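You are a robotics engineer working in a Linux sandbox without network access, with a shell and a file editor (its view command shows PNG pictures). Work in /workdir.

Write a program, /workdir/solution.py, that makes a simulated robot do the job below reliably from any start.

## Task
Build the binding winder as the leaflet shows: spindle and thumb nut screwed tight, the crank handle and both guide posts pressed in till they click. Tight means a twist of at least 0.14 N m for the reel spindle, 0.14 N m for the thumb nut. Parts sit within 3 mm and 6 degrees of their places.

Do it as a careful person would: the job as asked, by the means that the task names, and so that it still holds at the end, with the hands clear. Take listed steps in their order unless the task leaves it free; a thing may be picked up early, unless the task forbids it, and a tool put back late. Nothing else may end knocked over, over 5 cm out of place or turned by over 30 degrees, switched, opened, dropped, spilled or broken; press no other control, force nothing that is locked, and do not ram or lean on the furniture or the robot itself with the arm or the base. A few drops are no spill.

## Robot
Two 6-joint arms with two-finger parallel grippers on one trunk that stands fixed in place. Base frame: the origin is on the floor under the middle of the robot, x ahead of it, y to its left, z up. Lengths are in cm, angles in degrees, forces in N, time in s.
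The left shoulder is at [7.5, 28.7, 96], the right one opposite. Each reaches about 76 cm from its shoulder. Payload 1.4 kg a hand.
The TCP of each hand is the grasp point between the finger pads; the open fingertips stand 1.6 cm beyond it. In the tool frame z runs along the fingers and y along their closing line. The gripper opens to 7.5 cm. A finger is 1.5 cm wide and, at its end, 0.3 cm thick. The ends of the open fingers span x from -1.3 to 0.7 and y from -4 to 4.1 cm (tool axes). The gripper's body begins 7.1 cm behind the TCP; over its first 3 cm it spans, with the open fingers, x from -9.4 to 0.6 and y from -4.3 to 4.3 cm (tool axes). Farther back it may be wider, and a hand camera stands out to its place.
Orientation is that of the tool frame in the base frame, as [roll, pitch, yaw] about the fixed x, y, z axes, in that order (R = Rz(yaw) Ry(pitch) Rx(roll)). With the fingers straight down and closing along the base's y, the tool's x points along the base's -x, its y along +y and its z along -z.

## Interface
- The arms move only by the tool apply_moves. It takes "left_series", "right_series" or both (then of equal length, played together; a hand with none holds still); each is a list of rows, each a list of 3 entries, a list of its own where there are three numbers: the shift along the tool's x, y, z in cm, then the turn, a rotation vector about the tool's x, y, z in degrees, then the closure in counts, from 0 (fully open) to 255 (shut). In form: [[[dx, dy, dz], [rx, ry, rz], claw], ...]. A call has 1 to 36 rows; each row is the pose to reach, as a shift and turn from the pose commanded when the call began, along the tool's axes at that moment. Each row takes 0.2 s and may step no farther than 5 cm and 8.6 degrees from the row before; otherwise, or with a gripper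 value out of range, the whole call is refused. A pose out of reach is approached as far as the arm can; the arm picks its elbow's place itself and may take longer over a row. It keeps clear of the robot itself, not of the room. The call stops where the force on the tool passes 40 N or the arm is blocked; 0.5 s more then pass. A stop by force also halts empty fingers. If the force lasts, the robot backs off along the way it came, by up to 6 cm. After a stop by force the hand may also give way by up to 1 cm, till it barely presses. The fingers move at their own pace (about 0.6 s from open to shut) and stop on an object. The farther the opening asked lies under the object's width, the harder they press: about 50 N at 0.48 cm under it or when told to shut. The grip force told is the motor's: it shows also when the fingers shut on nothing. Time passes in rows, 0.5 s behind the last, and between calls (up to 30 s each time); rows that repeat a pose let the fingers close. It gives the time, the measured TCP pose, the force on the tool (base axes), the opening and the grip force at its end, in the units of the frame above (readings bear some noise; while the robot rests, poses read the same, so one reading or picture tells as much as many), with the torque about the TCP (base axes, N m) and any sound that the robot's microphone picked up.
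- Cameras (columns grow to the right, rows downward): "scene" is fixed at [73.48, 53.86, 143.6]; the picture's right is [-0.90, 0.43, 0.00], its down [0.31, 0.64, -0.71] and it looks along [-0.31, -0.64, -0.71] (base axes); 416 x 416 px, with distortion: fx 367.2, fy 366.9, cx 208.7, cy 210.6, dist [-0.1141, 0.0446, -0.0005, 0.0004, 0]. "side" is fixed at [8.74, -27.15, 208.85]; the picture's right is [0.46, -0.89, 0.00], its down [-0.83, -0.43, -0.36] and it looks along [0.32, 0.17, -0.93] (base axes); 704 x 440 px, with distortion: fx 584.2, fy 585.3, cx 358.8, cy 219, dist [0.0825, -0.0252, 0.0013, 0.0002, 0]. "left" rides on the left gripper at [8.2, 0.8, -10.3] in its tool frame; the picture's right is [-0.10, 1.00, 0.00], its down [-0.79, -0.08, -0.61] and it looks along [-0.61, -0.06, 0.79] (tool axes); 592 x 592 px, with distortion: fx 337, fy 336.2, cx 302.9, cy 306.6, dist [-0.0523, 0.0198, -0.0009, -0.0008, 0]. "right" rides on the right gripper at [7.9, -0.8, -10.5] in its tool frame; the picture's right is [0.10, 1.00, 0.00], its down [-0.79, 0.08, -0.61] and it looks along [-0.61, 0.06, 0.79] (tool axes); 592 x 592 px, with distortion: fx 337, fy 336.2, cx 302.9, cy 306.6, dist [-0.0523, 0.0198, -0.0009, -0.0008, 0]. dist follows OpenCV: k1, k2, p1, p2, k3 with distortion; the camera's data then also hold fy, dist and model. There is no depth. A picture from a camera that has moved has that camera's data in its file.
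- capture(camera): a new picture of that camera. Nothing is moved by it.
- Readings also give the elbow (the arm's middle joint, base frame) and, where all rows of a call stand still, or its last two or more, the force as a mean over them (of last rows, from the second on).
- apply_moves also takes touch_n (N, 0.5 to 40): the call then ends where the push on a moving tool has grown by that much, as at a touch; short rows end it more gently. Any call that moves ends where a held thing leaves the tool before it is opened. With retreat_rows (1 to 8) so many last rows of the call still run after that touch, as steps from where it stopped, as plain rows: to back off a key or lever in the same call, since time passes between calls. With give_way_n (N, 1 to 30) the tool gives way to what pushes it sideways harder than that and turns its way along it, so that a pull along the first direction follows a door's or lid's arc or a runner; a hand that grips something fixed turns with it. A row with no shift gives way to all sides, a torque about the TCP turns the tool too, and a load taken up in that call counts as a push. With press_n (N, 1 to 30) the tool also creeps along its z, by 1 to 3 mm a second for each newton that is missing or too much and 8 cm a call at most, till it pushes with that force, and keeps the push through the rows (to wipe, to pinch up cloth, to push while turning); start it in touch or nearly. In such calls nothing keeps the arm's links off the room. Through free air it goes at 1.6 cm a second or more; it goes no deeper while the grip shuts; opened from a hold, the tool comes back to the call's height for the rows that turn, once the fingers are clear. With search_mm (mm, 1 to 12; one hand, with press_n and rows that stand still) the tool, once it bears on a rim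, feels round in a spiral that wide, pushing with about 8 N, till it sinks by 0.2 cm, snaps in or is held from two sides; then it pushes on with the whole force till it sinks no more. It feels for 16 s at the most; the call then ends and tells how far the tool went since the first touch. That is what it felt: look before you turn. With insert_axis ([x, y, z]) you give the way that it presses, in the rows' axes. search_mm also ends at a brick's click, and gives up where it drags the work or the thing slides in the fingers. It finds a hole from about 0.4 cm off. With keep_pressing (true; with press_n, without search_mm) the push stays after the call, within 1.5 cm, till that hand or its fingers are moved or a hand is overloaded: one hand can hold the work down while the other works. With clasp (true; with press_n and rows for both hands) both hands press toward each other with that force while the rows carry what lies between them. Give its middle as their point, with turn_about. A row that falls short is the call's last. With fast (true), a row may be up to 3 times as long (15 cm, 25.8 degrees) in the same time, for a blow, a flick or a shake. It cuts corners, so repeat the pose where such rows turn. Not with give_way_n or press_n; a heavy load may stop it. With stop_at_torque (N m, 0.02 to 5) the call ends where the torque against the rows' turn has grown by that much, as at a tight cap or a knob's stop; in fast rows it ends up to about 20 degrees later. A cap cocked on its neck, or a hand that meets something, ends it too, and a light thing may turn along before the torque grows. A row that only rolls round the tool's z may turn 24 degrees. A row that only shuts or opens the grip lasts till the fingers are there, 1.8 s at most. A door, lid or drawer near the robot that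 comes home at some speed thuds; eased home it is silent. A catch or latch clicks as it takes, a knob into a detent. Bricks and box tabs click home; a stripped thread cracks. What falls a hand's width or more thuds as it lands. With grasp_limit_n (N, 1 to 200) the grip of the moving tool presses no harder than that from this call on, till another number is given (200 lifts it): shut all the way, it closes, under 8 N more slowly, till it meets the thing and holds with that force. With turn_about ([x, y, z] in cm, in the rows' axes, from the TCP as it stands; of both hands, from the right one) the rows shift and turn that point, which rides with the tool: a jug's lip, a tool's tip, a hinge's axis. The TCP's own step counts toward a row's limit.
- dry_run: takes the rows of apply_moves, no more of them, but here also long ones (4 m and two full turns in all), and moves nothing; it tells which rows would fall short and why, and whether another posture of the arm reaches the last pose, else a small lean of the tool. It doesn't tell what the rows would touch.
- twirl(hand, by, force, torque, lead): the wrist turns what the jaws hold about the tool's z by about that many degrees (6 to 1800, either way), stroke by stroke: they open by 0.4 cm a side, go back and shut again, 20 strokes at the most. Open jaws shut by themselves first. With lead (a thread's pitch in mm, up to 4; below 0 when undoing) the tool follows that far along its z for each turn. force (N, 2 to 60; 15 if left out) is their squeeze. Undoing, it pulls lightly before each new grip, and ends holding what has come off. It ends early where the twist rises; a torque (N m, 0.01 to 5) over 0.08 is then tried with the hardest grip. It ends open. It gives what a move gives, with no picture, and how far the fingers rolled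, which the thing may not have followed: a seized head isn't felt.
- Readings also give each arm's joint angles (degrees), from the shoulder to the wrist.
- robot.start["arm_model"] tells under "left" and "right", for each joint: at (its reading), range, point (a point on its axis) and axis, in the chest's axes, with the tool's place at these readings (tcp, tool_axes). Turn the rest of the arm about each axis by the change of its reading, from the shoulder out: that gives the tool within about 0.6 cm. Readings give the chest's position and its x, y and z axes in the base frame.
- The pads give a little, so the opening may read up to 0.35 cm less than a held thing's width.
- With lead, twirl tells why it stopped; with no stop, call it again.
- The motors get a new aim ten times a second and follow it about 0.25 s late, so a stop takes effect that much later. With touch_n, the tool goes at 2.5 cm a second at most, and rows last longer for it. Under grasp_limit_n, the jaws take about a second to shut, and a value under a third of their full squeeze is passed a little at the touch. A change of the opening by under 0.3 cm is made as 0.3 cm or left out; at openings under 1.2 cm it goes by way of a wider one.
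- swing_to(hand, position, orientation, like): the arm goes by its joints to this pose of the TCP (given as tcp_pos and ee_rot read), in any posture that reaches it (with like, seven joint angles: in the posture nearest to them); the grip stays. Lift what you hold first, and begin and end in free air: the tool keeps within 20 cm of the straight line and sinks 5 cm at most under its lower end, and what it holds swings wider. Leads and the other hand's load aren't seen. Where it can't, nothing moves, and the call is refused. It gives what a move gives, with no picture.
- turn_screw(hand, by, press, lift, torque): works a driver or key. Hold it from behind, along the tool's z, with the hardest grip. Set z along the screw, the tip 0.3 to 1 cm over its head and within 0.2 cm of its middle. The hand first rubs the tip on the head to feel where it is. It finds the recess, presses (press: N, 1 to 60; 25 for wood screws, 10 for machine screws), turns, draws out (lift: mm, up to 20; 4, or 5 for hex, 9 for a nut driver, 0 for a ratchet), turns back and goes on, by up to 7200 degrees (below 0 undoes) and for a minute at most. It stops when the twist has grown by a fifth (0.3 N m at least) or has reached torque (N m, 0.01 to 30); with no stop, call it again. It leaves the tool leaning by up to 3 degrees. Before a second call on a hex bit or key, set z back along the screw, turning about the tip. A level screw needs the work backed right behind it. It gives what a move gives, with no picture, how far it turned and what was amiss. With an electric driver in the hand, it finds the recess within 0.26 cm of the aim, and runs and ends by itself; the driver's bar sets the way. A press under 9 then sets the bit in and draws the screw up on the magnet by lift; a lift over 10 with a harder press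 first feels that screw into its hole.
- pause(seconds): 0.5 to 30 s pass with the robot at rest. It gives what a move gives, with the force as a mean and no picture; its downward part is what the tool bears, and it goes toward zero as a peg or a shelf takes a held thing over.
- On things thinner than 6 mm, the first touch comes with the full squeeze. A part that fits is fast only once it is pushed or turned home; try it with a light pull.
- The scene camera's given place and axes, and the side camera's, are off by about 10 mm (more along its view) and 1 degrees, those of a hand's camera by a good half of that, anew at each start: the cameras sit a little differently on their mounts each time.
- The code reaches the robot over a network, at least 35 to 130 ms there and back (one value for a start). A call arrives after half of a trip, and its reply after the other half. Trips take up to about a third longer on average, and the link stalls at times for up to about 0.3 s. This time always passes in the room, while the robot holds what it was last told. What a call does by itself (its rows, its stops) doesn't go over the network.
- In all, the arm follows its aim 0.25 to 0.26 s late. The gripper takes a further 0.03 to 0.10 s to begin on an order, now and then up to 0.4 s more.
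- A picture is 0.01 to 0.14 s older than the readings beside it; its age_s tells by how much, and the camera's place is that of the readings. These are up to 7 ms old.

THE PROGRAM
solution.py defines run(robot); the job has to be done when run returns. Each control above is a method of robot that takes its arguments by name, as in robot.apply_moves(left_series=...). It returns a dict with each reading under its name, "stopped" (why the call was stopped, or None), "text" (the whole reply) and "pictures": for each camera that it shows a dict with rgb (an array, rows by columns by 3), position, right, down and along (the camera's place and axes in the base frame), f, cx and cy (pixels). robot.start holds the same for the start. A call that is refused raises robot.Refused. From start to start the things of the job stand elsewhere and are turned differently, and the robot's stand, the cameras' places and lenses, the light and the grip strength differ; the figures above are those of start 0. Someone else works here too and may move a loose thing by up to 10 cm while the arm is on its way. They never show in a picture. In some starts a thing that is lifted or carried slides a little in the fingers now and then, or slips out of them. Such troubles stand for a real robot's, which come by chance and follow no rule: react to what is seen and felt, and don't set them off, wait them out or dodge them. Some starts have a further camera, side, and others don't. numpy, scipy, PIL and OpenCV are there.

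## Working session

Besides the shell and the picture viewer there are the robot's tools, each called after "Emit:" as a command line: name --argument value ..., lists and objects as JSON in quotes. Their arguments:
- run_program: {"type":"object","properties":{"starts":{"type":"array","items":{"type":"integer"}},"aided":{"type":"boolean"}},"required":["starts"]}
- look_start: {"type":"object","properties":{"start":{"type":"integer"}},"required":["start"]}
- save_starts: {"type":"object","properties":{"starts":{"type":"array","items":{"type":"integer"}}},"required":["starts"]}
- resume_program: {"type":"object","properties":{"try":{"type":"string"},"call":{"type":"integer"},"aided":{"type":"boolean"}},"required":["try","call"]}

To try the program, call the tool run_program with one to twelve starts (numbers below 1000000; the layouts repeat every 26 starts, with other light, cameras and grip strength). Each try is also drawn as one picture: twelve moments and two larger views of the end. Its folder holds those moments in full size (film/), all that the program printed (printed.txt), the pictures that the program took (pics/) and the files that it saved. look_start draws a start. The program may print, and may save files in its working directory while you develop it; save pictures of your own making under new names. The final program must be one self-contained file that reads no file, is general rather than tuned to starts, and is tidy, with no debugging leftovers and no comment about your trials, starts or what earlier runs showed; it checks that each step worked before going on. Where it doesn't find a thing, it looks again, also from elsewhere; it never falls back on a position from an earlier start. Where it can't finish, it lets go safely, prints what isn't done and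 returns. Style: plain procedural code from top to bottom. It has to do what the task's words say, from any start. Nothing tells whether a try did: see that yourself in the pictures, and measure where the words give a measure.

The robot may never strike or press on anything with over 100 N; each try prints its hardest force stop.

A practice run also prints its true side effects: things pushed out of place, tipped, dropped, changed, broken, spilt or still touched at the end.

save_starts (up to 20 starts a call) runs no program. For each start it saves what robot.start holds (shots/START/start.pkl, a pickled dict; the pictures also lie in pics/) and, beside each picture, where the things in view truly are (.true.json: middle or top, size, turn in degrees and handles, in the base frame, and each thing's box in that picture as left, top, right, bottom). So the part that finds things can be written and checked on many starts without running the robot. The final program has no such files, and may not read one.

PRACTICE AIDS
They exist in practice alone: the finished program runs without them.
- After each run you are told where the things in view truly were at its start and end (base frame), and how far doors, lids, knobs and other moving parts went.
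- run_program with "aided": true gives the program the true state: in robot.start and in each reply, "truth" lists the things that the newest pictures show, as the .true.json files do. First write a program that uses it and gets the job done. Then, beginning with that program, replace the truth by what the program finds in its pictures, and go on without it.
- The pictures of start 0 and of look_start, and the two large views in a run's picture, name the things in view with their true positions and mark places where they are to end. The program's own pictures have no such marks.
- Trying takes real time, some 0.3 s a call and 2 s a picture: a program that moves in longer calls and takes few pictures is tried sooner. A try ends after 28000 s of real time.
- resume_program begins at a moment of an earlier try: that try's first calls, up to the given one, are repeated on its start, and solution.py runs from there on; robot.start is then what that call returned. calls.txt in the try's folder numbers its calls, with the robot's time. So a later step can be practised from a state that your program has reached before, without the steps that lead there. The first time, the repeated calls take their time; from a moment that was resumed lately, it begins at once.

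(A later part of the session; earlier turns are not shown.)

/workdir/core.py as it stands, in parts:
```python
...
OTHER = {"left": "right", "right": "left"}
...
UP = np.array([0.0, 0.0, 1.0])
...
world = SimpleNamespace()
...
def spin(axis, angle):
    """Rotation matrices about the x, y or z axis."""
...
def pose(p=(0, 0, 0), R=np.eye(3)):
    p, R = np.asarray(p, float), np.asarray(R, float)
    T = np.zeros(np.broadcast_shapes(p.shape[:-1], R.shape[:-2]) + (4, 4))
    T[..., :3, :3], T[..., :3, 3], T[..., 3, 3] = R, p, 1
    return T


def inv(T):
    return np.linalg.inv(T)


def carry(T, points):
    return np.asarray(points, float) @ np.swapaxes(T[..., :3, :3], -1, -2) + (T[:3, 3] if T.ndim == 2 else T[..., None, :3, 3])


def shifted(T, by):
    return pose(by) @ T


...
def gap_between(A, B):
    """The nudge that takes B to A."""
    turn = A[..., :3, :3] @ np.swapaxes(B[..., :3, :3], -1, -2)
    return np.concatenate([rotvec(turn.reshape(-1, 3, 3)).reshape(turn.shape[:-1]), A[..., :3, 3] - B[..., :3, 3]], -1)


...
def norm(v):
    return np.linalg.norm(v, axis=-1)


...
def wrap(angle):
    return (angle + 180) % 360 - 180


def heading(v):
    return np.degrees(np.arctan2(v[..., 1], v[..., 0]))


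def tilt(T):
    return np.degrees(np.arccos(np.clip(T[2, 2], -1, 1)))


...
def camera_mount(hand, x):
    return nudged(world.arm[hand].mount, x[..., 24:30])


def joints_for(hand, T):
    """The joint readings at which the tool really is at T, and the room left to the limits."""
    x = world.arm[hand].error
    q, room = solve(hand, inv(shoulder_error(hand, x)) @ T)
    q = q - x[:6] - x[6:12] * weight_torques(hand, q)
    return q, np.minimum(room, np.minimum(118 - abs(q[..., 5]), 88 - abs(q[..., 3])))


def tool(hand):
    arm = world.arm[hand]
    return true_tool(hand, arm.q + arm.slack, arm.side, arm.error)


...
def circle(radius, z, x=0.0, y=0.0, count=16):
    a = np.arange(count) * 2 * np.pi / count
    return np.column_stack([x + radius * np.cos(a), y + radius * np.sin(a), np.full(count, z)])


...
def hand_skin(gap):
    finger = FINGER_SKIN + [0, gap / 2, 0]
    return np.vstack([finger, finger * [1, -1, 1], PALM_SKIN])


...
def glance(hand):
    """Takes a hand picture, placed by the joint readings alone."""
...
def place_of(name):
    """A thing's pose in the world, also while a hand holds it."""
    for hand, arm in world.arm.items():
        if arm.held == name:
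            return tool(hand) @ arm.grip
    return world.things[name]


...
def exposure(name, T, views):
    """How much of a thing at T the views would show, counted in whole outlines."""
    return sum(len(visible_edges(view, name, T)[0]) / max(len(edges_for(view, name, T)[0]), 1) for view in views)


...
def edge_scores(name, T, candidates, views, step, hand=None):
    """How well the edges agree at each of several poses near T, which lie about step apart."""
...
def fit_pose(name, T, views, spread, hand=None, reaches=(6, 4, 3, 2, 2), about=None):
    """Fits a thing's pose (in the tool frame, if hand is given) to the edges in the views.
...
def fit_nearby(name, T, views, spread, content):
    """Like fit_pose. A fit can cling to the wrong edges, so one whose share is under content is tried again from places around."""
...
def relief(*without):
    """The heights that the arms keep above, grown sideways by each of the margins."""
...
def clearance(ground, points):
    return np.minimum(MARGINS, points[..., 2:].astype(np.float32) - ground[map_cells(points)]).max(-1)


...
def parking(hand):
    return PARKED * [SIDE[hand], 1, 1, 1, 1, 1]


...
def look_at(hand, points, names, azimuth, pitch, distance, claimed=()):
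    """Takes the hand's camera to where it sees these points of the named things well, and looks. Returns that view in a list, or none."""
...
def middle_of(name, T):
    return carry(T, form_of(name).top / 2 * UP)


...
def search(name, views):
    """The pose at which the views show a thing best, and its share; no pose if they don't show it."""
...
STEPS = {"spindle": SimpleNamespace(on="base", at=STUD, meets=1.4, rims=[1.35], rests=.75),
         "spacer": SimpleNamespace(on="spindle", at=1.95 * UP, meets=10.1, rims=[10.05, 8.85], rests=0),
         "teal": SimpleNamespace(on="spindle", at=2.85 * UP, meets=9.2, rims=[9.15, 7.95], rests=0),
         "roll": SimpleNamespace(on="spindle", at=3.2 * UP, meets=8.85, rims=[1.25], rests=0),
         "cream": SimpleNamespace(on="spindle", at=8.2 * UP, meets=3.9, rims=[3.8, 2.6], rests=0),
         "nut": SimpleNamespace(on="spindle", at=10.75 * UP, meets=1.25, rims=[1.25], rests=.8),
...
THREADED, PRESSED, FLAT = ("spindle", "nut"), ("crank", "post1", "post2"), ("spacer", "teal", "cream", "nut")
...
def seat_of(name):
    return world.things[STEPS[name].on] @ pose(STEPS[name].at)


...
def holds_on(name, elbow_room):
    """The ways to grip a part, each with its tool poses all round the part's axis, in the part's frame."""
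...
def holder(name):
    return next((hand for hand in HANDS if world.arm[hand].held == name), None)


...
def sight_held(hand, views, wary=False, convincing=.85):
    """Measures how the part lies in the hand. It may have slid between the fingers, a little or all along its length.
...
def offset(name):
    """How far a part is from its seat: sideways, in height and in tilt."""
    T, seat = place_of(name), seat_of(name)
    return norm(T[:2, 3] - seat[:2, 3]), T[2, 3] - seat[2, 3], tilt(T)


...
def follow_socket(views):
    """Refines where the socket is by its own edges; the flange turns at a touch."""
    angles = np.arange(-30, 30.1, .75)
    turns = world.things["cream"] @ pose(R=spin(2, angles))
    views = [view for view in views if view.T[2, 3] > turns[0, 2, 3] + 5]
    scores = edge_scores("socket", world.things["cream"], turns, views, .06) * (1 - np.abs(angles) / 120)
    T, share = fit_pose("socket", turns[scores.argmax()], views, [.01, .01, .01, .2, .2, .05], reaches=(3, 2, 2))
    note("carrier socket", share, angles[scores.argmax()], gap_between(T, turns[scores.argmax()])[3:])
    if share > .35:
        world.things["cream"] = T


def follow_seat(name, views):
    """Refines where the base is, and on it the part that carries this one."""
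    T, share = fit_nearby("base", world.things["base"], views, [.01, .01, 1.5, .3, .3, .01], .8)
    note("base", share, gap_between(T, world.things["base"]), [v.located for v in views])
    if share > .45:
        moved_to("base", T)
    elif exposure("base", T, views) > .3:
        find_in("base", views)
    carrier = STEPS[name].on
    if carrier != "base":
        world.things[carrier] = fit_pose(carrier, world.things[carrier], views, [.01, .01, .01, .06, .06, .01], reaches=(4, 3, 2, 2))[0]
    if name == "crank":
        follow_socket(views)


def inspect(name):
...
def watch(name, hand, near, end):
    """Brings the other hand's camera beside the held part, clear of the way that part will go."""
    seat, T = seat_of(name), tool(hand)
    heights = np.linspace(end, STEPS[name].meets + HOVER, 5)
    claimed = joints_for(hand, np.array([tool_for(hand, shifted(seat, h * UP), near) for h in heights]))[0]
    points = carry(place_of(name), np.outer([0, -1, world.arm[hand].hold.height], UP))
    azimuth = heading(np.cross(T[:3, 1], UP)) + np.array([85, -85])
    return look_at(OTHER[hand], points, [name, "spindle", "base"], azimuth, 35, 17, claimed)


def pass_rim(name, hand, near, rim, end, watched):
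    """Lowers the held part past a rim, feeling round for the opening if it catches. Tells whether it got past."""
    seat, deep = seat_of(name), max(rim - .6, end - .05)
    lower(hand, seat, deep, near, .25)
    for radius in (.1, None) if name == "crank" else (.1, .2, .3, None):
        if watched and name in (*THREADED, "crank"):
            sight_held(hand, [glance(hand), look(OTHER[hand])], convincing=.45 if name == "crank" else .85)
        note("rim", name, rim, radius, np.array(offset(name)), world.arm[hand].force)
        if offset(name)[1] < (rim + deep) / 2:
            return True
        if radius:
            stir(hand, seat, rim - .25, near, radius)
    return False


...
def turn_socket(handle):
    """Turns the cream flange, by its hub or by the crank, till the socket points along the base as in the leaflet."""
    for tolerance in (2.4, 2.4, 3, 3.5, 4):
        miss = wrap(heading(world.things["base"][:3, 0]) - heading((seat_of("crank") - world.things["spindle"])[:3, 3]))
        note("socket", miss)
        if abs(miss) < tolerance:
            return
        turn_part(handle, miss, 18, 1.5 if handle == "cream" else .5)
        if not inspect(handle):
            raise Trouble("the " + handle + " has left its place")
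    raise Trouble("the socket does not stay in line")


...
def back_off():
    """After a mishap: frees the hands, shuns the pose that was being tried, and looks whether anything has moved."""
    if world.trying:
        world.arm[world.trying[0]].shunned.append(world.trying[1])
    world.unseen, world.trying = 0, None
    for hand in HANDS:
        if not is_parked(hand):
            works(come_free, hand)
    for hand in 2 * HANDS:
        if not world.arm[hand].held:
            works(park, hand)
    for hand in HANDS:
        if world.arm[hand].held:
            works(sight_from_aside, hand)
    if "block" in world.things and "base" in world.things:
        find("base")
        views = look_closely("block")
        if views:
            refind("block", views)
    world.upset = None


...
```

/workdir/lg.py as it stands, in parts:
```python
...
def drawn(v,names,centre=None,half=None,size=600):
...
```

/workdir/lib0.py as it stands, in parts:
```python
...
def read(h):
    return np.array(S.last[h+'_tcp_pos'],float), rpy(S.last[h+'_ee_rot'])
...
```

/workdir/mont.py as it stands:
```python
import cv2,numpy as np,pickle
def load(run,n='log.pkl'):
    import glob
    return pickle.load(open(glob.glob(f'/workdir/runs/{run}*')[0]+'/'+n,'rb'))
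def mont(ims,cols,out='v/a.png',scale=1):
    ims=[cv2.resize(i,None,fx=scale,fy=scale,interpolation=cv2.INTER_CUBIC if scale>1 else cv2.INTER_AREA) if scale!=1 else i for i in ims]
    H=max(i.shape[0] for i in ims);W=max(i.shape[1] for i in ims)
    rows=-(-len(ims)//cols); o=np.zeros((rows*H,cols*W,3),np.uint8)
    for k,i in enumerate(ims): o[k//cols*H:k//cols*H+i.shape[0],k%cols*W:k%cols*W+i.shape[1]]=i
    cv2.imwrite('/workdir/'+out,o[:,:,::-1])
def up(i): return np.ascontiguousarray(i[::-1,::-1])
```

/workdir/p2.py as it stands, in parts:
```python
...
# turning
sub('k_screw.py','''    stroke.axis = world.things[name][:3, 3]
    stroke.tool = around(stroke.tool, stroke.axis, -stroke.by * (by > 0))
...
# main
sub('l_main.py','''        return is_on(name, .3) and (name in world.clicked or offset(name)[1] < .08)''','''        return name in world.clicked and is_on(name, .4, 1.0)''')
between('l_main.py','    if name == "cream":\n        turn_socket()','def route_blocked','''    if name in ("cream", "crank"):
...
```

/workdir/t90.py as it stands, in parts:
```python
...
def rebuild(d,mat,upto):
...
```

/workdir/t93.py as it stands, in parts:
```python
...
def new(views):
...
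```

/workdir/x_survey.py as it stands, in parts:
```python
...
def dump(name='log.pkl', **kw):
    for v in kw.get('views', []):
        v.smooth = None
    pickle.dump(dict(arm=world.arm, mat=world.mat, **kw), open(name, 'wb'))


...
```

```bash
cd /workdir; cat > t95.py <<'E'
import glob,pickle,numpy as np,sys,time,core as c,lg,copy
from t93 import new
W=c.world
part=int(sys.argv[1])
for d in sorted(glob.glob('runs/05[1234]*'))[part::2]:
    try: L=lg.rd(d[5:]+'/')
    except Exception: continue
    E=L['log']; out=[]
    for i,e in enumerate(E):
        t=' '.join(e['text'].split())
        if t.startswith('sight crank') and len(e['views'])==2 and i+1<len(E) and E[i+1]['text'].startswith('rim'):
            views=lg.at(e); a=c.offset('crank'); s=new(views[1:]); b=c.offset('crank')
            out.append('h%.2f %.2f>%.2f s%.2f'%(a[1],a[0],b[0],s))
        if t.startswith('base '):
            sh=np.array([float(x) for x in t.split('[')[1].split(']')[0].split()])
            if np.linalg.norm(sh[3:5])>.2:
                src=E[i-1] if E[i-1]['text'].startswith('sight') and E[i-1]['call']==e['call'] else next((x for x in E[i:i+4] if x['text'].startswith('inspect')),None)
                if src:
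                    views=lg.at(src); W.things=dict(e['things']); B=W.things['base']
                    T,s=c.fit_pose('base',B,views,[.01,.01,1.5,.3,.3,.01])
                    print('   BASE',d[5:],e['call'],src['text'].split()[:2],t.split()[1],sh[2:5],'expo %.2f first %.2f'%(c.exposure('base',B,views),s),c.gap_between(T,B)[2:5],flush=True)
    if out: print(d[5:],' | '.join(out),flush=True)
E
(OMP_NUM_THREADS=1 timeout 280 python3 t95.py 0 > o1.txt 2>&1 & OMP_NUM_THREADS=1 timeout 280 python3 t95.py 1 > o2.txt 2>&1; wait); cat o1.txt o2.txt | sort
```

```text
   BASE 051_start129 200 ['inspect', 'spindle'] 0.95 [-0.92 -0.19 -0.14] expo 1.30 first 0.95 [-0.92 -0.19 -0.14]
   BASE 051_start136 197 ['inspect', 'spindle'] 0.95 [-1.18 -0.21 -0.12] expo 1.32 first 0.95 [-1.18 -0.21 -0.12]
   BASE 051_start140 230 ['inspect', 'spindle'] 0.87 [-3.3  -0.52 -1.16] expo 1.37 first 0.31 [-1.64 -0.25 -0.29]
   BASE 051_start145 194 ['inspect', 'spindle'] 0.94 [-1.95 -0.33 -0.24] expo 1.25 first 0.94 [-1.95 -0.33 -0.24]
   BASE 052_start148 190 ['inspect', 'spindle'] 0.88 [-2.07 -0.29 -0.53] expo 1.35 first 0.88 [-2.07 -0.29 -0.53]
   BASE 052_start152 172 ['inspect', 'spindle'] 0.91 [ 0.52  0.08 -0.29] expo 1.39 first 0.91 [ 0.52  0.08 -0.29]
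   BASE 052_start154 193 ['inspect', 'spindle'] 0.23 [-1.84 -0.65  0.03] expo 1.25 first 0.18 [-1.08 -0.12 -0.03]
   BASE 052_start155 209 ['inspect', 'spindle'] 0.93 [-2.86 -0.52 -0.23] expo 1.25 first 0.44 [-1.51 -0.29 -0.19]
   BASE 052_start158 186 ['inspect', 'spindle'] 0.95 [-2.09 -0.49 -0.09] expo 1.31 first 0.95 [-2.09 -0.49 -0.09]
   BASE 052_start159 178 ['inspect', 'spindle'] 0.95 [-3.45 -0.71 -0.24] expo 1.30 first 0.39 [-1.3  -0.28 -0.18]
   BASE 054_start18 195 ['inspect', 'spindle'] 0.90 [-2.57 -0.32 -0.73] expo 1.39 first 0.55 [-2.61 -0.28 -0.01]
   BASE 054_start22 170 ['inspect', 'spindle'] 0.91 [ 0.31  0.04 -0.35] expo 1.33 first 0.91 [ 0.31  0.04 -0.35]
   BASE 054_start24 185 ['inspect', 'spindle'] 0.27 [-1.96 -0.66  0.15] expo 1.30 first 0.21 [-1.35 -0.14  0.07]
051_start129 h0.47 0.03>0.06 s0.72 | h0.18 0.13>0.04 s0.65
051_start136 h0.20 0.19>0.13 s0.70
051_start137 h0.73 0.15>0.09 s0.53 | h0.19 0.11>0.17 s0.41
051_start138 h0.67 0.19>0.19 s0.64 | h-0.04 0.27>0.09 s0.74
051_start140 h0.82 0.31>0.14 s0.71 | h0.48 0.31>0.37 s0.70 | h0.21 0.08>0.15 s0.50
051_start141 h0.18 0.06>0.06 s0.50
051_start142 h0.77 0.36>0.38 s0.50 | h0.72 0.21>0.22 s0.46 | h0.19 0.09>0.19 s0.58
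051_start143 h0.23 0.03>0.02 s0.74
051_start144 h0.18 0.07>0.05 s0.40
051_start145 h0.14 0.10>0.11 s0.67
051_start146 h0.72 0.32>0.16 s0.74 | h0.57 0.17>0.49 s0.42 | h0.14 0.08>0.07 s0.42
051_start147 h0.12 0.08>0.15 s0.68
052_start148 h0.31 0.03>0.12 s0.57
052_start149 h0.16 0.07>0.08 s0.43
052_start150 h0.18 0.15>0.12 s0.83
052_start151 h0.17 0.03>0.09 s0.65
052_start152 h0.22 0.11>0.13 s0.67
052_start153 h0.21 0.06>0.11 s0.68
052_start154 h0.26 0.02>0.11 s0.53
052_start155 h0.57 0.10>0.02 s0.62 | h0.06 0.06>0.02 s0.52
052_start156 h0.46 0.07>0.05 s0.78 | h0.22 0.25>0.16 s0.49
052_start157 h0.18 0.13>0.13 s0.59
052_start158 h0.56 0.19>0.22 s0.70 | h-0.04 0.18>0.12 s0.90
052_start159 h0.54 0.16>0.10 s0.83 | h0.03 0.18>0.40 s0.44
054_start14 h0.18 0.04>0.03 s0.62
054_start16 h0.16 0.08>0.21 s0.55
054_start17 h0.08 0.11>0.03 s0.67
054_start18 h-0.03 0.09>0.13 s0.76
054_start19 h0.16 0.12>0.19 s0.69
054_start22 h0.25 0.03>0.03 s0.33
054_start23 h0.28 0.12>0.12 s0.29
054_start25 h0.14 0.05>0.12 s0.75
```

```bash
cd /workdir; cat ed.py; python3 - <<'E'
import re
p='src/j_fit_on.py'; s=open(p).read()
def sub(a,b):
    global s
    assert s.count(a)==1,(a,s.count(a)); s=s.replace(a,b)
sub('''    scores = edge_scores("socket", world.things["cream"], turns, views, .06) * (1 - np.abs(angles) / 120)
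''','''    scores = np.concatenate([edge_scores("socket", T, T[None], views, .06) for T in turns]) * (1 - np.abs(angles) / 120)
''')
sub('''    """Refines where the base is, and on it the part that carries this one."""
    T, share = fit_nearby("base", world.things["base"], views, [.01, .01, 1.5, .3, .3, .01], .8)
''','''    """Refines where the base is, and on it the part that carries this one. A mere corner of the base can't tell of a large shift."""
    well_shown = exposure("base", world.things["base"], views) > .5
    T, share = fit_nearby("base", world.things["base"], views, [.01, .01, 1.5, .3, .3, .01], .8 * well_shown)
''')
sub('''    follow_seat(name, views)
    seat, best, most''','''    follow_seat(name, views)
    if name == "nut":
        follow_socket(views)
    seat, best, most''')
sub('''    azimuth = heading(np.cross(T[:3, 1], UP)) + np.array([85, -85])
    return look_at(OTHER''','''    if name == "crank":
        points = np.vstack([points, carry(seat, circle(1.1, STEPS[name].meets + .1, count=6))])
    azimuth = heading(np.cross(T[:3, 1], UP)) + np.array([85, -85])
    return look_at(OTHER''')
sub('''def pass_rim(''','''def beside_socket(views):
    """Whether the views show the held crank beside the socket rather than in it."""
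    flange = world.things["cream"]
    follow_socket(views)
    aside, world.things["cream"] = offset("crank")[0], flange
    return aside > .6


def pass_rim(''')
sub('''        if watched and name in (*THREADED, "crank"):
            sight_held(hand, [glance(hand), look(OTHER[hand])], convincing=.45 if name == "crank" else .85)
''','''        if watched and name in (*THREADED, "crank"):
            views = [glance(hand), look(OTHER[hand])]
            sight_held(hand, views, convincing=.45 if name == "crank" else .85)
            if name == "crank" and beside_socket(views[1:]):
                return False
''')
open(p,'w').write(s)
E
cat src/*.py > core.py; python3 mkfinal.py; diff old/final_v11.py final.py
cat > t96.py <<'E'
import glob,pickle,numpy as np,sys,time,core as c,lg,copy
from types import SimpleNamespace as NS
W=c.world; W.arms_apart=5.8
part=int(sys.argv[1])
c.travel=lambda hand,q,*a,**k: setattr(W.arm[hand],'q',q)
def look(hand):
    v=copy.copy(W.anyview); v.T=c.tool(hand)@c.camera_mount(hand,W.arm[hand].error); v.hand=hand; v.hands={h:(c.tool(h),W.arm[h].gap) for h in c.HANDS}; return v
c.look=look
def watched(hand):
    W.arm=copy.deepcopy(W.arm); W.arm[c.OTHER[hand]].q=c.parking(c.OTHER[hand]); W.arm[c.OTHER[hand]].gap=7.5
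    vs=c.watch('crank',hand,c.tool(hand),.2)
    if not vs: return 'NONE'
    d=vs[0].T[:3,3]-c.seat_of('crank')[:3,3]
    return 'az %d el %d d %d sock %.2f crank %.2f'%(c.heading(d),np.degrees(np.arcsin(d[2]/c.norm(d))),c.norm(d),c.exposure('socket',W.things['cream'],vs),c.exposure('crank',c.place_of('crank'),vs))
if part==0:
    W.mat=np.array([53.2,-3.0]); W.unseen=0
    W.arm,V=pickle.load(open('o204.pkl','rb')); W.anyview=V[547]
    W.things={'base':c.pose([56.7,-3.1,74.31],c.spin(2,-90.4))}
    for n in list(c.STEPS)[:6]: W.things[n]=c.seat_of(n)
    W.things['block']=c.pose([43.2,-26.5,74.3],c.spin(2,-90))
    a=W.arm['right']; a.q=V[545].q['right']; a.held='crank'; a.gap=1.75; a.hold=NS(height=2.4)
    W.things['cream']=W.things['cream']@c.pose(R=c.spin(2,-3))
    W.things['crank']=c.shifted(c.seat_of('crank'),1.65*c.UP); a.grip=c.inv(c.tool('right'))@W.things['crank']
    print(204,watched('right'))
for d in sorted(glob.glob('runs/05[124]*'))[part::2]:
    L=lg.rd(d[5:]+'/'); E=L['log']; out=[]; nut=None; ref=None
    for i,e in enumerate(E):
        if e['text'].startswith('inspect nut'):
            views=lg.at(e); a=c.seat_of('crank')[:2,3]; c.follow_socket(views); nut=(a,c.seat_of('crank')[:2,3]); 
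            t=[x for x in e['truth'] or [] if x['name']=='cream reel flange']
            if t: out.append('%.1f'%c.wrap(c.heading((c.seat_of('crank')-W.things['spindle'])[:3,3])-t[0]['yaw']))
        if e['text'].startswith('sight crank') and len(e['views'])==2 and i+2<len(E) and E[i+2]['text'].startswith('carrier socket'):
            views=lg.at(e); hand=c.holder('crank'); W.things=dict(E[i+3]['things']); W.anyview=views[1]; ref=c.seat_of('crank')[:2,3]
            print(d[5:],out,'before %.2f after %.2f'%(c.norm(nut[0]-ref),c.norm(nut[1]-ref)) if nut else '', 'was crank %.2f'%c.exposure('crank',c.place_of('crank'),views[1:]),'|',watched(hand),flush=True); break
E
(OMP_NUM_THREADS=1 timeout 280 python3 t96.py 0 > o1.txt 2>&1 & OMP_NUM_THREADS=1 timeout 280 python3 t96.py 1 > o2.txt 2>&1; wait); cat o1.txt o2.txt
```

```text
def sub(f,a,b,n=1):
    f='/workdir/src/'+f if '/' not in f and not f.startswith('x_') else f
    s=open(f).read(); assert a in s,(f,a); open(f,'w').write(s.replace(a,b,n))
def between(f,a,b,new):
    f='/workdir/src/'+f if '/' not in f and not f.startswith('x_') else f
    s=open(f).read(); i=s.index(a); j=s.index(b,i) if b else len(s); open(f,'w').write(s[:i]+new+s[j:])
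unused top set()
attrs never read set()
['time.'] 2393 164
1964c1964
<     scores = edge_scores("socket", world.things["cream"], turns, views, .06) * (1 - np.abs(angles) / 120)
---
>     scores = np.concatenate([edge_scores("socket", T, T[None], views, .06) for T in turns]) * (1 - np.abs(angles) / 120)
1971,1972c1971,1973
<     """Refines where the base is, and on it the part that carries this one."""
<     T, share = fit_nearby("base", world.things["base"], views, [.01, .01, 1.5, .3, .3, .01], .8)
---
>     """Refines where the base is, and on it the part that carries this one. A mere corner of the base can't tell of a large shift."""
>     well_shown = exposure("base", world.things["base"], views) > .5
>     T, share = fit_nearby("base", world.things["base"], views, [.01, .01, 1.5, .3, .3, .01], .8 * well_shown)
1991a1993,1994
>     if name == "nut":
>         follow_socket(views)
2029a2033,2034
>     if name == "crank":
>         points = np.vstack([points, carry(seat, circle(1.1, STEPS[name].meets + .1, count=6))])
2033a2039,2046
> def beside_socket(views):
>     """Whether the views show the held crank beside the socket rather than in it."""
>     flange = world.things["cream"]
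>     follow_socket(views)
>     aside, world.things["cream"] = offset("crank")[0], flange
>     return aside > .6
> 
> 
2040c2053,2056
<             sight_held(hand, [glance(hand), look(OTHER[hand])], convincing=.45 if name == "crank" else .85)
---
>             views = [glance(hand), look(OTHER[hand])]
>             sight_held(hand, views, convincing=.45 if name == "crank" else .85)
>             if name == "crank" and beside_socket(views[1:]):
>                 return False
204 az 119 el 24 d 32 sock 1.00 crank 0.42
051_start129 ['-0.8', '-0.8', '-1.0'] before 0.03 after 0.01 was crank 0.87 | az 138 el 33 d 26 sock 1.00 crank 0.87
051_start137 ['0.1', '0.8', '0.6'] before 0.06 after 0.02 was crank 0.56 | az 119 el 34 d 32 sock 1.00 crank 0.57
051_start140 ['-0.0', '-0.9', '-1.0'] before 0.75 after 0.05 was crank 0.56 | az 118 el 24 d 33 sock 1.00 crank 0.58
051_start142 ['0.4', '0.7', '0.9', '0.8'] before 0.04 after 0.35 was crank 0.77 | az 119 el 34 d 32 sock 1.00 crank 0.68
051_start144 ['-0.8', '-0.7', '-0.8'] before 0.35 after 0.02 was crank 0.52 | az 118 el 34 d 33 sock 1.00 crank 0.53
051_start146 ['-2.2', '-1.6', '-1.7'] before 0.20 after 0.04 was crank 0.55 | az 120 el 32 d 33 sock 1.00 crank 0.57
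052_start148 ['-0.9', '1.9', '1.6'] before 0.14 after 0.07 was crank 0.61 | az 130 el 24 d 32 sock 1.00 crank 0.57
052_start150 ['-1.7', '-0.4', '-0.5'] before 0.02 after 0.03 was crank 0.83 | az 139 el 24 d 24 sock 1.00 crank 0.83
052_start152 ['-0.6', '0.6', '0.6'] before 0.14 after 0.01 was crank 0.58 | az 118 el 32 d 33 sock 0.97 crank 0.58
052_start154 ['0.7', '0.9', '1.1', '1.1'] before 0.68 after 0.04 was crank 0.66 | az 119 el 35 d 32 sock 1.00 crank 0.68
052_start156 ['0.0', '-0.2', '0.4'] before 0.16 after 0.04 was crank 0.86 | az 128 el 25 d 25 sock 1.00 crank 0.86
052_start158 ['0.7', '0.2', '0.2'] before 0.10 after 0.04 was crank 0.71 | az 119 el 33 d 33 sock 1.00 crank 0.73
054_start14 ['-0.9', '-1.0', '-1.2'] before 0.25 after 0.03 was crank 0.85 | az 129 el 33 d 26 sock 1.00 crank 0.84
054_start16 ['-0.2', '0.4', '0.1'] before 0.14 after 0.02 was crank 0.67 | az 119 el 33 d 33 sock 1.00 crank 0.64
054_start18 ['-0.8', '0.9', '0.7'] before 0.13 after 0.05 was crank 0.85 | az 130 el 33 d 28 sock 1.00 crank 0.83
054_start22 ['-0.0', '0.9', '0.4'] before 0.03 after 0.04 was crank 0.54 | az -109 el 24 d 31 sock 1.00 crank 0.54
051_start136 ['-0.8', '-0.9', '-1.6', '-0.8'] before 0.37 after 0.03 was crank 0.90 | az 158 el 25 d 25 sock 1.00 crank 0.90
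051_start138 ['-0.2', '0.1', '-0.3'] before 0.07 after 0.04 was crank 0.63 | az 118 el 33 d 33 sock 0.97 crank 0.62
051_start141 ['-1.9', '-1.3', '-1.2'] before 0.18 after 0.02 was crank 0.57 | az 120 el 33 d 31 sock 1.00 crank 0.59
051_start143 ['-0.6', '0.1', '0.2'] before 0.07 after 0.02 was crank 0.84 | az 161 el 33 d 25 sock 0.97 crank 0.85
051_start145 ['0.6', '-0.4', '-0.0'] before 0.30 after 0.03 was crank 0.69 | az 120 el 35 d 31 sock 1.00 crank 0.56
051_start147 ['-0.9', '-0.6', '-0.6'] before 0.48 after 0.03 was crank 0.57 | az 120 el 32 d 33 sock 1.00 crank 0.58
052_start149 ['-0.3', '-0.8', '-0.7'] before 0.15 after 0.02 was crank 0.67 | az 118 el 33 d 32 sock 1.00 crank 0.65
052_start151 ['-1.1', '-0.9', '-1.5'] before 0.27 after 0.05 was crank 0.67 | az 119 el 33 d 33 sock 1.00 crank 0.56
052_start153 ['0.8', '0.8', '0.7'] before 0.09 after 0.05 was crank 0.58 | az 129 el 23 d 32 sock 1.00 crank 0.49
052_start155 ['0.7', '0.4', '0.5'] before 0.53 after 0.04 was crank 0.89 | az 161 el 25 d 25 sock 1.00 crank 0.90
052_start157 ['-2.0', '-1.4', '-1.5'] before 0.03 after 0.02 was crank 0.59 | az 118 el 33 d 34 sock 1.00 crank 0.55
052_start159 ['-0.3', '-0.6', '-0.5'] before 0.06 after 0.02 was crank 0.76 | az 119 el 23 d 33 sock 1.00 crank 0.61
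054_start17 ['0.5', '0.2', '0.2'] before 0.63 after 0.03 was crank 0.84 | az 160 el 33 d 25 sock 1.00 crank 0.86
054_start19 ['-0.0', '0.4', '0.4'] before 0.22 after 0.03 was crank 0.68 | az 119 el 34 d 32 sock 1.00 crank 0.58
054_start23 ['-0.6', '-1.0', '-0.9'] before 0.10 after 0.02 was crank 0.61 | az 120 el 32 d 33 sock 1.00 crank 0.54
054_start25 ['0.4', '0.3', '0.7'] before 0.10 after 0.03 was crank 0.83 | az 138 el 23 d 25 sock 1.00 crank 0.83
```

```bash
cd /workdir; cat > t97.py <<'E'
import sys,glob,numpy as np,core as c,t90,lg
from mont import mont
W=c.world
V=t90.rebuild('runs/056_start199',[43.2,7.0],9999)
ks=sorted(V); 
B=c.pose([46.5,7.1,74.3],c.spin(2,-91))
ims=[]
for a,b in zip(ks,ks[1:]):
    if b<ks[-40] or V[a].hand==V[b].hand or b-a>3: continue
    W.things={'base':B}
    for n in list(c.STEPS)[:6]: W.things[n]=c.seat_of(n)
    W.things['cream']=W.things['cream']@c.pose(R=c.spin(2,-3)); W.things['crank']=c.seat_of('crank')
    vs=[V[a],V[b]]
    for v in vs: v.located=True
    c.follow_seat('crank',vs)
    T,s=c.fit_pose('crank',c.seat_of('crank'),vs,[1,1,.01,.06,.06,.3])
    T2,s2=c.fit_pose('crank',c.seat_of('crank'),vs,[.1,.1,.01,.4,.4,.3])
    sp=W.things['spindle'][:3,3]
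    print(a,b,'base %.1f'%c.heading(W.things['base'][:3,0]),'socket %.1f'%c.heading(c.seat_of('crank')[:3,3]-sp),'crank %.1f %.2f  %.1f %.2f'%(c.heading(T[:3,3]-sp),s,c.heading(T2[:3,3]-sp),s2),sp)
    last=vs
W.things['socket']=W.things['cream']
mont([lg.drawn(v,['socket','crank','nut'],c.seat_of('crank')[:3,3],5,600) for v in last],2)
print(ks[-12:])
E
python3 t97.py; tail -n 25 runs/056_start199/calls.txt | tr '\n' ';'
```

```text
606 608 base -91.4 socket -94.6 crank -94.7 0.10  -94.2 0.14 [46.47  2.57 77.  ]
610 612 base -91.1 socket -93.0 crank -93.2 0.16  -93.8 0.16 [46.46  2.56 77.  ]
612 614 base -91.1 socket -92.7 crank -92.9 0.15  -95.1 0.17 [46.43  2.58 77.  ]
651 653 base -91.0 socket -97.9 crank -97.8 0.35  -95.4 0.39 [46.44  2.49 77.  ]
660 661 base -90.9 socket -64.3 crank -64.2 0.12  -67.1 0.13 [46.45  2.5  77.  ]
661 663 base -91.2 socket -65.1 crank -65.0 0.05  -67.3 0.12 [46.47  2.48 77.  ]
663 664 base -91.2 socket -77.7 crank -77.7 0.26  -77.4 0.26 [46.46  2.48 77.  ]
671 674 base -91.1 socket -93.7 crank -94.7 0.72  -95.6 0.75 [46.44  2.57 77.  ]
674 676 base -91.4 socket -95.6 crank -95.7 0.84  -96.2 0.84 [46.49  2.56 77.  ]
676 679 base -91.2 socket -94.4 crank -94.6 0.58  -94.8 1.00 [46.57  2.57 77.  ]
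688 690 base -91.3 socket -92.0 crank -92.2 0.53  -95.3 0.73 [46.45  2.59 77.  ]
702 704 base -91.3 socket -95.1 crank -95.6 0.74  -95.7 0.74 [46.45  2.58 77.  ]
706 709 base -91.1 socket -94.5 crank -94.6 1.00  -93.7 1.00 [46.53  2.54 77.  ]
719 721 base -91.2 socket -91.2 crank -91.3 0.40  -89.8 0.52 [46.45  2.59 77.  ]
731 733 base -91.2 socket -92.2 crank -92.3 0.58  -92.6 0.53 [46.44  2.54 77.  ]
735 737 base -90.9 socket -93.9 crank -95.1 0.80  -95.4 0.78 [46.44  2.54 77.  ]
[702, 704, 706, 709, 715, 717, 719, 721, 731, 733, 735, 737]
654 1768.6 s capture;655 1775.4 s apply_moves;656 1775.5 s capture;657 1777.4 s apply_moves;658 1777.5 s capture;659 1783.7 s apply_moves;660 1783.8 s capture;661 1785.4 s apply_moves;662 1786.7 s apply_moves;663 1787.9 s apply_moves;664 1789.8 s apply_moves;665 1793.4 s apply_moves;666 1797.1 s apply_moves;667 1798.3 s apply_moves;668 1800.8 s apply_moves;669 1803.6 s apply_moves;670 1803.9 s capture;671 1805.5 s apply_moves;672 1805.7 s capture;673 1809.5 s apply_moves;674 1809.6 s capture;675 1813.7 s apply_moves;676 1813.8 s capture;677 1819.5 s apply_moves;678 1825.0 s apply_moves;
```

View /workdir/v/a.png

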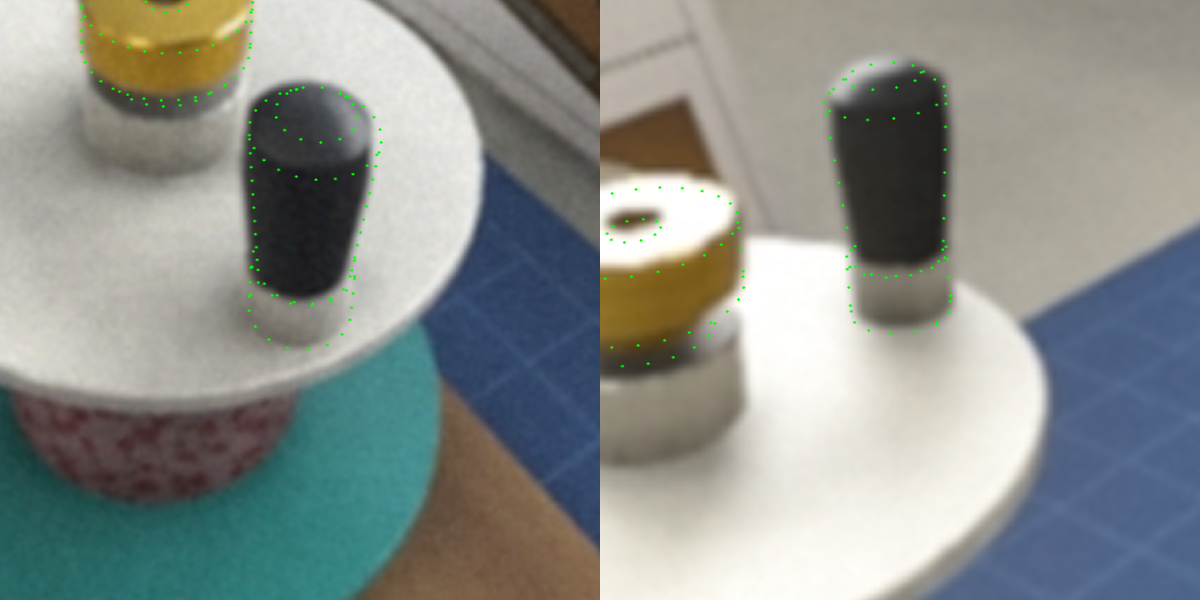

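```bash
cd /workdir; cat > t98.py <<'E'
import glob,pickle,numpy as np,sys,core as c,lg
W=c.world; R=[]
for d in sorted(glob.glob('runs/0[45]*')):
    if d[5:8]<'046': continue
    try: L=lg.rd(d[5:]+'/')
    except Exception: continue
    for e in L['log']:
        if e['text'].startswith('inspect crank') and e['truth']:
            t={x['name']:x for x in e['truth']}
            if not {'cream reel flange','winder base','crank handle'}<=set(t) or abs(t['crank handle']['centre'][2]-88.5)>.15: continue
            views=lg.at(e); true=c.wrap(t['cream reel flange']['yaw']-t['winder base']['yaw'])
            sp=W.things['spindle'][:3,3]; by=c.heading(W.things['base'][:3,0]); seat=c.seat_of('crank')
            A=c.heading(seat[:3,3]-sp)-by
            T,s=c.fit_pose('crank',seat,views,[1,1,.01,.06,.06,.3]); B=c.heading(T[:3,3]-sp)-by
            M=c.heading(c.middle_of('crank',T)-sp)-by
            T2,s=c.fit_pose('crank',seat,views,[.1,.1,.01,.3,.3,.3]); C=c.heading(T2[:3,3]-sp)-by
            R.append([true,A-true,B-true,M-true,C-true,len(views)])
R=np.array(R); print(len(R)); print(R[:,1:5].mean(0),R[:,1:5].std(0),np.abs(R[:,1:5]).max(0)); print(R[np.argsort(-np.abs(R[:,1]))[:8]])
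E
python3 t98.py 2>&1 | tail -n 14
```

```text
pics 40 39
pics 42 41
139
[ 0.38  0.23  0.2  -0.07] [0.89 0.8  0.82 0.84] [2.65 2.23 2.31 2.15]
[[-11.     2.65   2.17   2.1    1.63   2.  ]
 [-10.     2.42   2.23   2.31   1.97   2.  ]
 [ -3.     2.38   2.2    2.25   1.87   2.  ]
 [-14.     2.24   1.78   1.74   1.65   2.  ]
 [-15.     2.21   1.42   1.43   1.09   2.  ]
 [ -2.     2.16   1.71   1.7    0.83   2.  ]
 [ -2.     2.02   1.42   1.33   0.58   2.  ]
 [ -1.     2.     1.82   1.92   0.62   2.  ]]
```

```bash
cd /workdir; cat > t99.py <<'E'
import glob,pickle,numpy as np,sys,core as c
for d in sorted(glob.glob('runs/05[124]*')):
    try: L=pickle.load(open(d+'/log.pkl','rb'))
    except Exception: continue
    out=[]
    for e in L['log']:
        if e['text'].startswith('inspect crank') and e['truth']:
            t={x['name']:x for x in e['truth']}
            if not {'cream reel flange','winder base','crank handle'}<=set(t): continue
            T=e['things']; out.append('%d(%.1f)'%(c.wrap(t['cream reel flange']['yaw']-t['winder base']['yaw']),c.heading(T['crank'][:3,3]-T['spindle'][:3,3])-c.heading(T['base'][:3,0])))
    if out: print(d[5:],*out)
E
python3 t99.py
```

```text
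051_start129 -1(-1.0) -1(-0.4)
051_start136 -5(-4.7) -1(-1.4) -1(-0.9)
051_start137 -1(-0.2) -1(-0.1)
051_start138 -6(-6.5) -1(-1.3) -2(-1.6)
051_start140 -8(-7.3) -1(-1.3) -1(-1.4)
051_start141 -3(-2.6) 0(-1.2) 0(-0.8)
051_start142 -7(-6.3) -2(-0.6) -2(-0.7)
051_start143 -3(-2.9) 0(-1.2) 0(-1.2)
051_start144 -6(-5.6) -1(-1.5) -1(-1.6)
051_start145 -4(-4.3) 0(-1.3) 0(-0.7)
051_start146 -3(-2.7) 0(-0.8) 0(-0.9)
051_start147 -8(-7.7) -1(-1.2) -1(-2.3)
052_start148 1(1.9)
052_start149 1(1.4) 1(1.8)
052_start150 -3(-2.9) 0(-0.3) 0(-0.5)
052_start151 -3(-2.4) -3(-2.2)
052_start152 -4(-3.2) 1(2.0) 1(2.0)
052_start153 -9(-7.8) -11(-8.8) -3(-2.6) -2(-1.1) -1(-1.5)
052_start154 -10(-7.8) -1(0.8) -1(0.7)
052_start155 -9(-9.5) 1(1.2) 1(1.6)
052_start156 -2(-1.8) -2(-2.0)
052_start157 2(1.8) 2(2.0)
052_start158 -3(-2.6) -3(-2.7) -1(-0.1)
052_start159 -2(-1.6) -2(-1.5)
054_start14 -2(-2.5) -3(-3.3) 1(0.2) 1(0.8)
054_start16 -2(-0.6) -1(-1.5)
054_start17 -8(-7.6) -10(-9.7) 2(1.1) 2(0.8)
054_start18 2(1.3) 0(-0.3) 2(1.6)
054_start19 -5(-4.5) -1(-1.0) -1(-0.8)
054_start22 0(-0.2)
054_start23 -3(-3.1) 0(-0.6) 0(-0.7)
054_start25 0(0.5)
```

```bash
cd /workdir; python3 - <<'E'
from ed import sub
sub('k_screw.py','''    for tolerance in (2.4, 2.4, 3, 3.5, 4):
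        miss = wrap(heading(world.things["base"][:3, 0]) - heading((seat_of("crank") - world.things["spindle"])[:3, 3]))
''','''    for tolerance in (2, 2.3, 2.8, 3.4, 4) if handle == "crank" else (2.4, 2.4, 3, 3.5, 4):
        socket = place_of("crank") if handle == "crank" else seat_of("crank")
        miss = wrap(heading(world.things["base"][:3, 0]) - heading((socket - world.things["spindle"])[:3, 3]))
''')
E
cat src/*.py > core.py
cat > t100.py <<'E'
import pickle,numpy as np,core as c,t90,lg,time
from mont import mont
W=c.world
V=t90.rebuild('runs/056_start204',[53.2,-3.0],590)
W.things={'base':c.pose([56.7,-3.1,74.31],c.spin(2,-90.4))}
for n in list(c.STEPS)[:6]: W.things[n]=c.seat_of(n)
W.things['block']=c.pose([43.2,-26.5,74.3],c.spin(2,-90))
for h in c.HANDS: W.arm[h].q=c.parking(h)
vs=[V[585],V[587]]
T,s=c.search('crank',vs); print(T,s); W.things['crank']=T
pickle.dump((W.arm,W.things,vs,V[564],V[566]),open('o204b.pkl','wb'))
for room in (.8,.4):
  for hold in c.holds_on('crank',room):
    q,r=c.joints_for('right',T@hold.poses); 
    ok=(r>.3)&(np.abs((T@hold.poses)[:,2,1])<.5)&((T@hold.poses)[:,2,2]<-.3)
    if ok.any():
        P=(T@hold.poses)[ok]; cl=c.clearance(c.relief('crank'),c.carry(P,c.hand_skin(hold.opening))).min(-1)
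        if not hold.across or cl.max()>-.6: print(room,hold.across,'%.0f'%(180-c.tilt(hold.poses[0])),[(round(c.heading(p[:3,2])),round(180-c.tilt(p)),round(x,1),round(float(y),2)) for p,x,y in zip(P,r[ok],cl)])
E
python3 t100.py | cut -c1-260
```

```text
[[ -0.21  -0.97  -0.12  73.31]
 [  0.06  -0.14   0.99 -26.22]
 [ -0.98   0.2    0.09  74.66]
 [  0.     0.     0.     1.  ]] 0.7303488372093023
0.8 False 90 [(9, 69, np.float64(23.6), -4.03), (10, 59, np.float64(13.0), -1.18)]
0.8 False 90 [(9, 69, np.float64(25.6), -3.89), (10, 59, np.float64(14.8), -0.98)]
0.4 False 90 [(9, 69, np.float64(23.6), -4.03), (10, 59, np.float64(13.0), -1.18)]
0.4 False 90 [(9, 69, np.float64(25.6), -3.89), (10, 59, np.float64(14.8), -0.98)]
```

```bash
cd /workdir; python3 - <<'E'
from ed import sub
sub('l_main.py','''    if world.trying:
        world.arm[world.trying[0]]''','''    print("Recovering: " + world.upset)
    if world.trying:
        world.arm[world.trying[0]]''')
E
cat src/*.py > core.py; python3 mkfinal.py; diff old/final_v11.py final.py | tail -n 32; cp final.py solution.py; cp final.py old/final_v12.py; cp -r src old/src_v12
cat > t101.py <<'E'
import pickle,numpy as np,solution as c
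from types import SimpleNamespace as NS
W=c.world; W.mat=np.array([53.2,-3.0]); W.unseen=0
W.arm,V=pickle.load(open('o204.pkl','rb'))
W.things={'base':c.pose([56.7,-3.1,74.31],c.spin(2,-90.4))}
for n in list(c.STEPS)[:6]: W.things[n]=c.seat_of(n)
c.follow_socket([V[527],V[529]]); print(c.seat_of('crank')[:3,3])
c.follow_socket([]); print(c.seat_of('crank')[:3,3])
c.follow_seat('crank',[]); print(c.seat_of('crank')[:3,3])
a=W.arm['right']; a.q=V[551].q['right']; a.held='crank'; a.gap=1.75; a.hold=NS(height=2.4)
for dx in (0,.95):
    W.things['crank']=c.shifted(c.seat_of('crank'),[dx,0,.6]); a.grip=c.inv(c.tool('right'))@W.things['crank']
    V[552].hands['right']=(c.tool('right'),1.75)
    print(dx,c.beside_socket([V[552]]))
E
python3 t101.py
```

```text
unused top set()
attrs never read set()
['time.'] 2395 164
>     T, share = fit_nearby("base", world.things["base"], views, [.01, .01, 1.5, .3, .3, .01], .8 * well_shown)
1991a1993,1994
>     if name == "nut":
>         follow_socket(views)
2029a2033,2034
>     if name == "crank":
>         points = np.vstack([points, carry(seat, circle(1.1, STEPS[name].meets + .1, count=6))])
2033a2039,2046
> def beside_socket(views):
>     """Whether the views show the held crank beside the socket rather than in it."""
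>     flange = world.things["cream"]
>     follow_socket(views)
>     aside, world.things["cream"] = offset("crank")[0], flange
>     return aside > .6
> 
> 
2040c2053,2056
<             sight_held(hand, [glance(hand), look(OTHER[hand])], convincing=.45 if name == "crank" else .85)
---
>             views = [glance(hand), look(OTHER[hand])]
>             sight_held(hand, views, convincing=.45 if name == "crank" else .85)
>             if name == "crank" and beside_socket(views[1:]):
>                 return False
2198,2199c2214,2216
<     for tolerance in (2.4, 2.4, 3, 3.5, 4):
<         miss = wrap(heading(world.things["base"][:3, 0]) - heading((seat_of("crank") - world.things["spindle"])[:3, 3]))
---
>     for tolerance in (2, 2.3, 2.8, 3.4, 4) if handle == "crank" else (2.4, 2.4, 3, 3.5, 4):
>         socket = place_of("crank") if handle == "crank" else seat_of("crank")
>         miss = wrap(heading(world.things["base"][:3, 0]) - heading((socket - world.things["spindle"])[:3, 3]))
2307a2325
>     print("Recovering: " + world.upset)
[ 56.42602707 -12.13549705  86.53365813]
[ 56.42602707 -12.13549705  86.53365813]
[ 56.42602707 -12.13549705  86.53365813]
0 False
0.95 True
```

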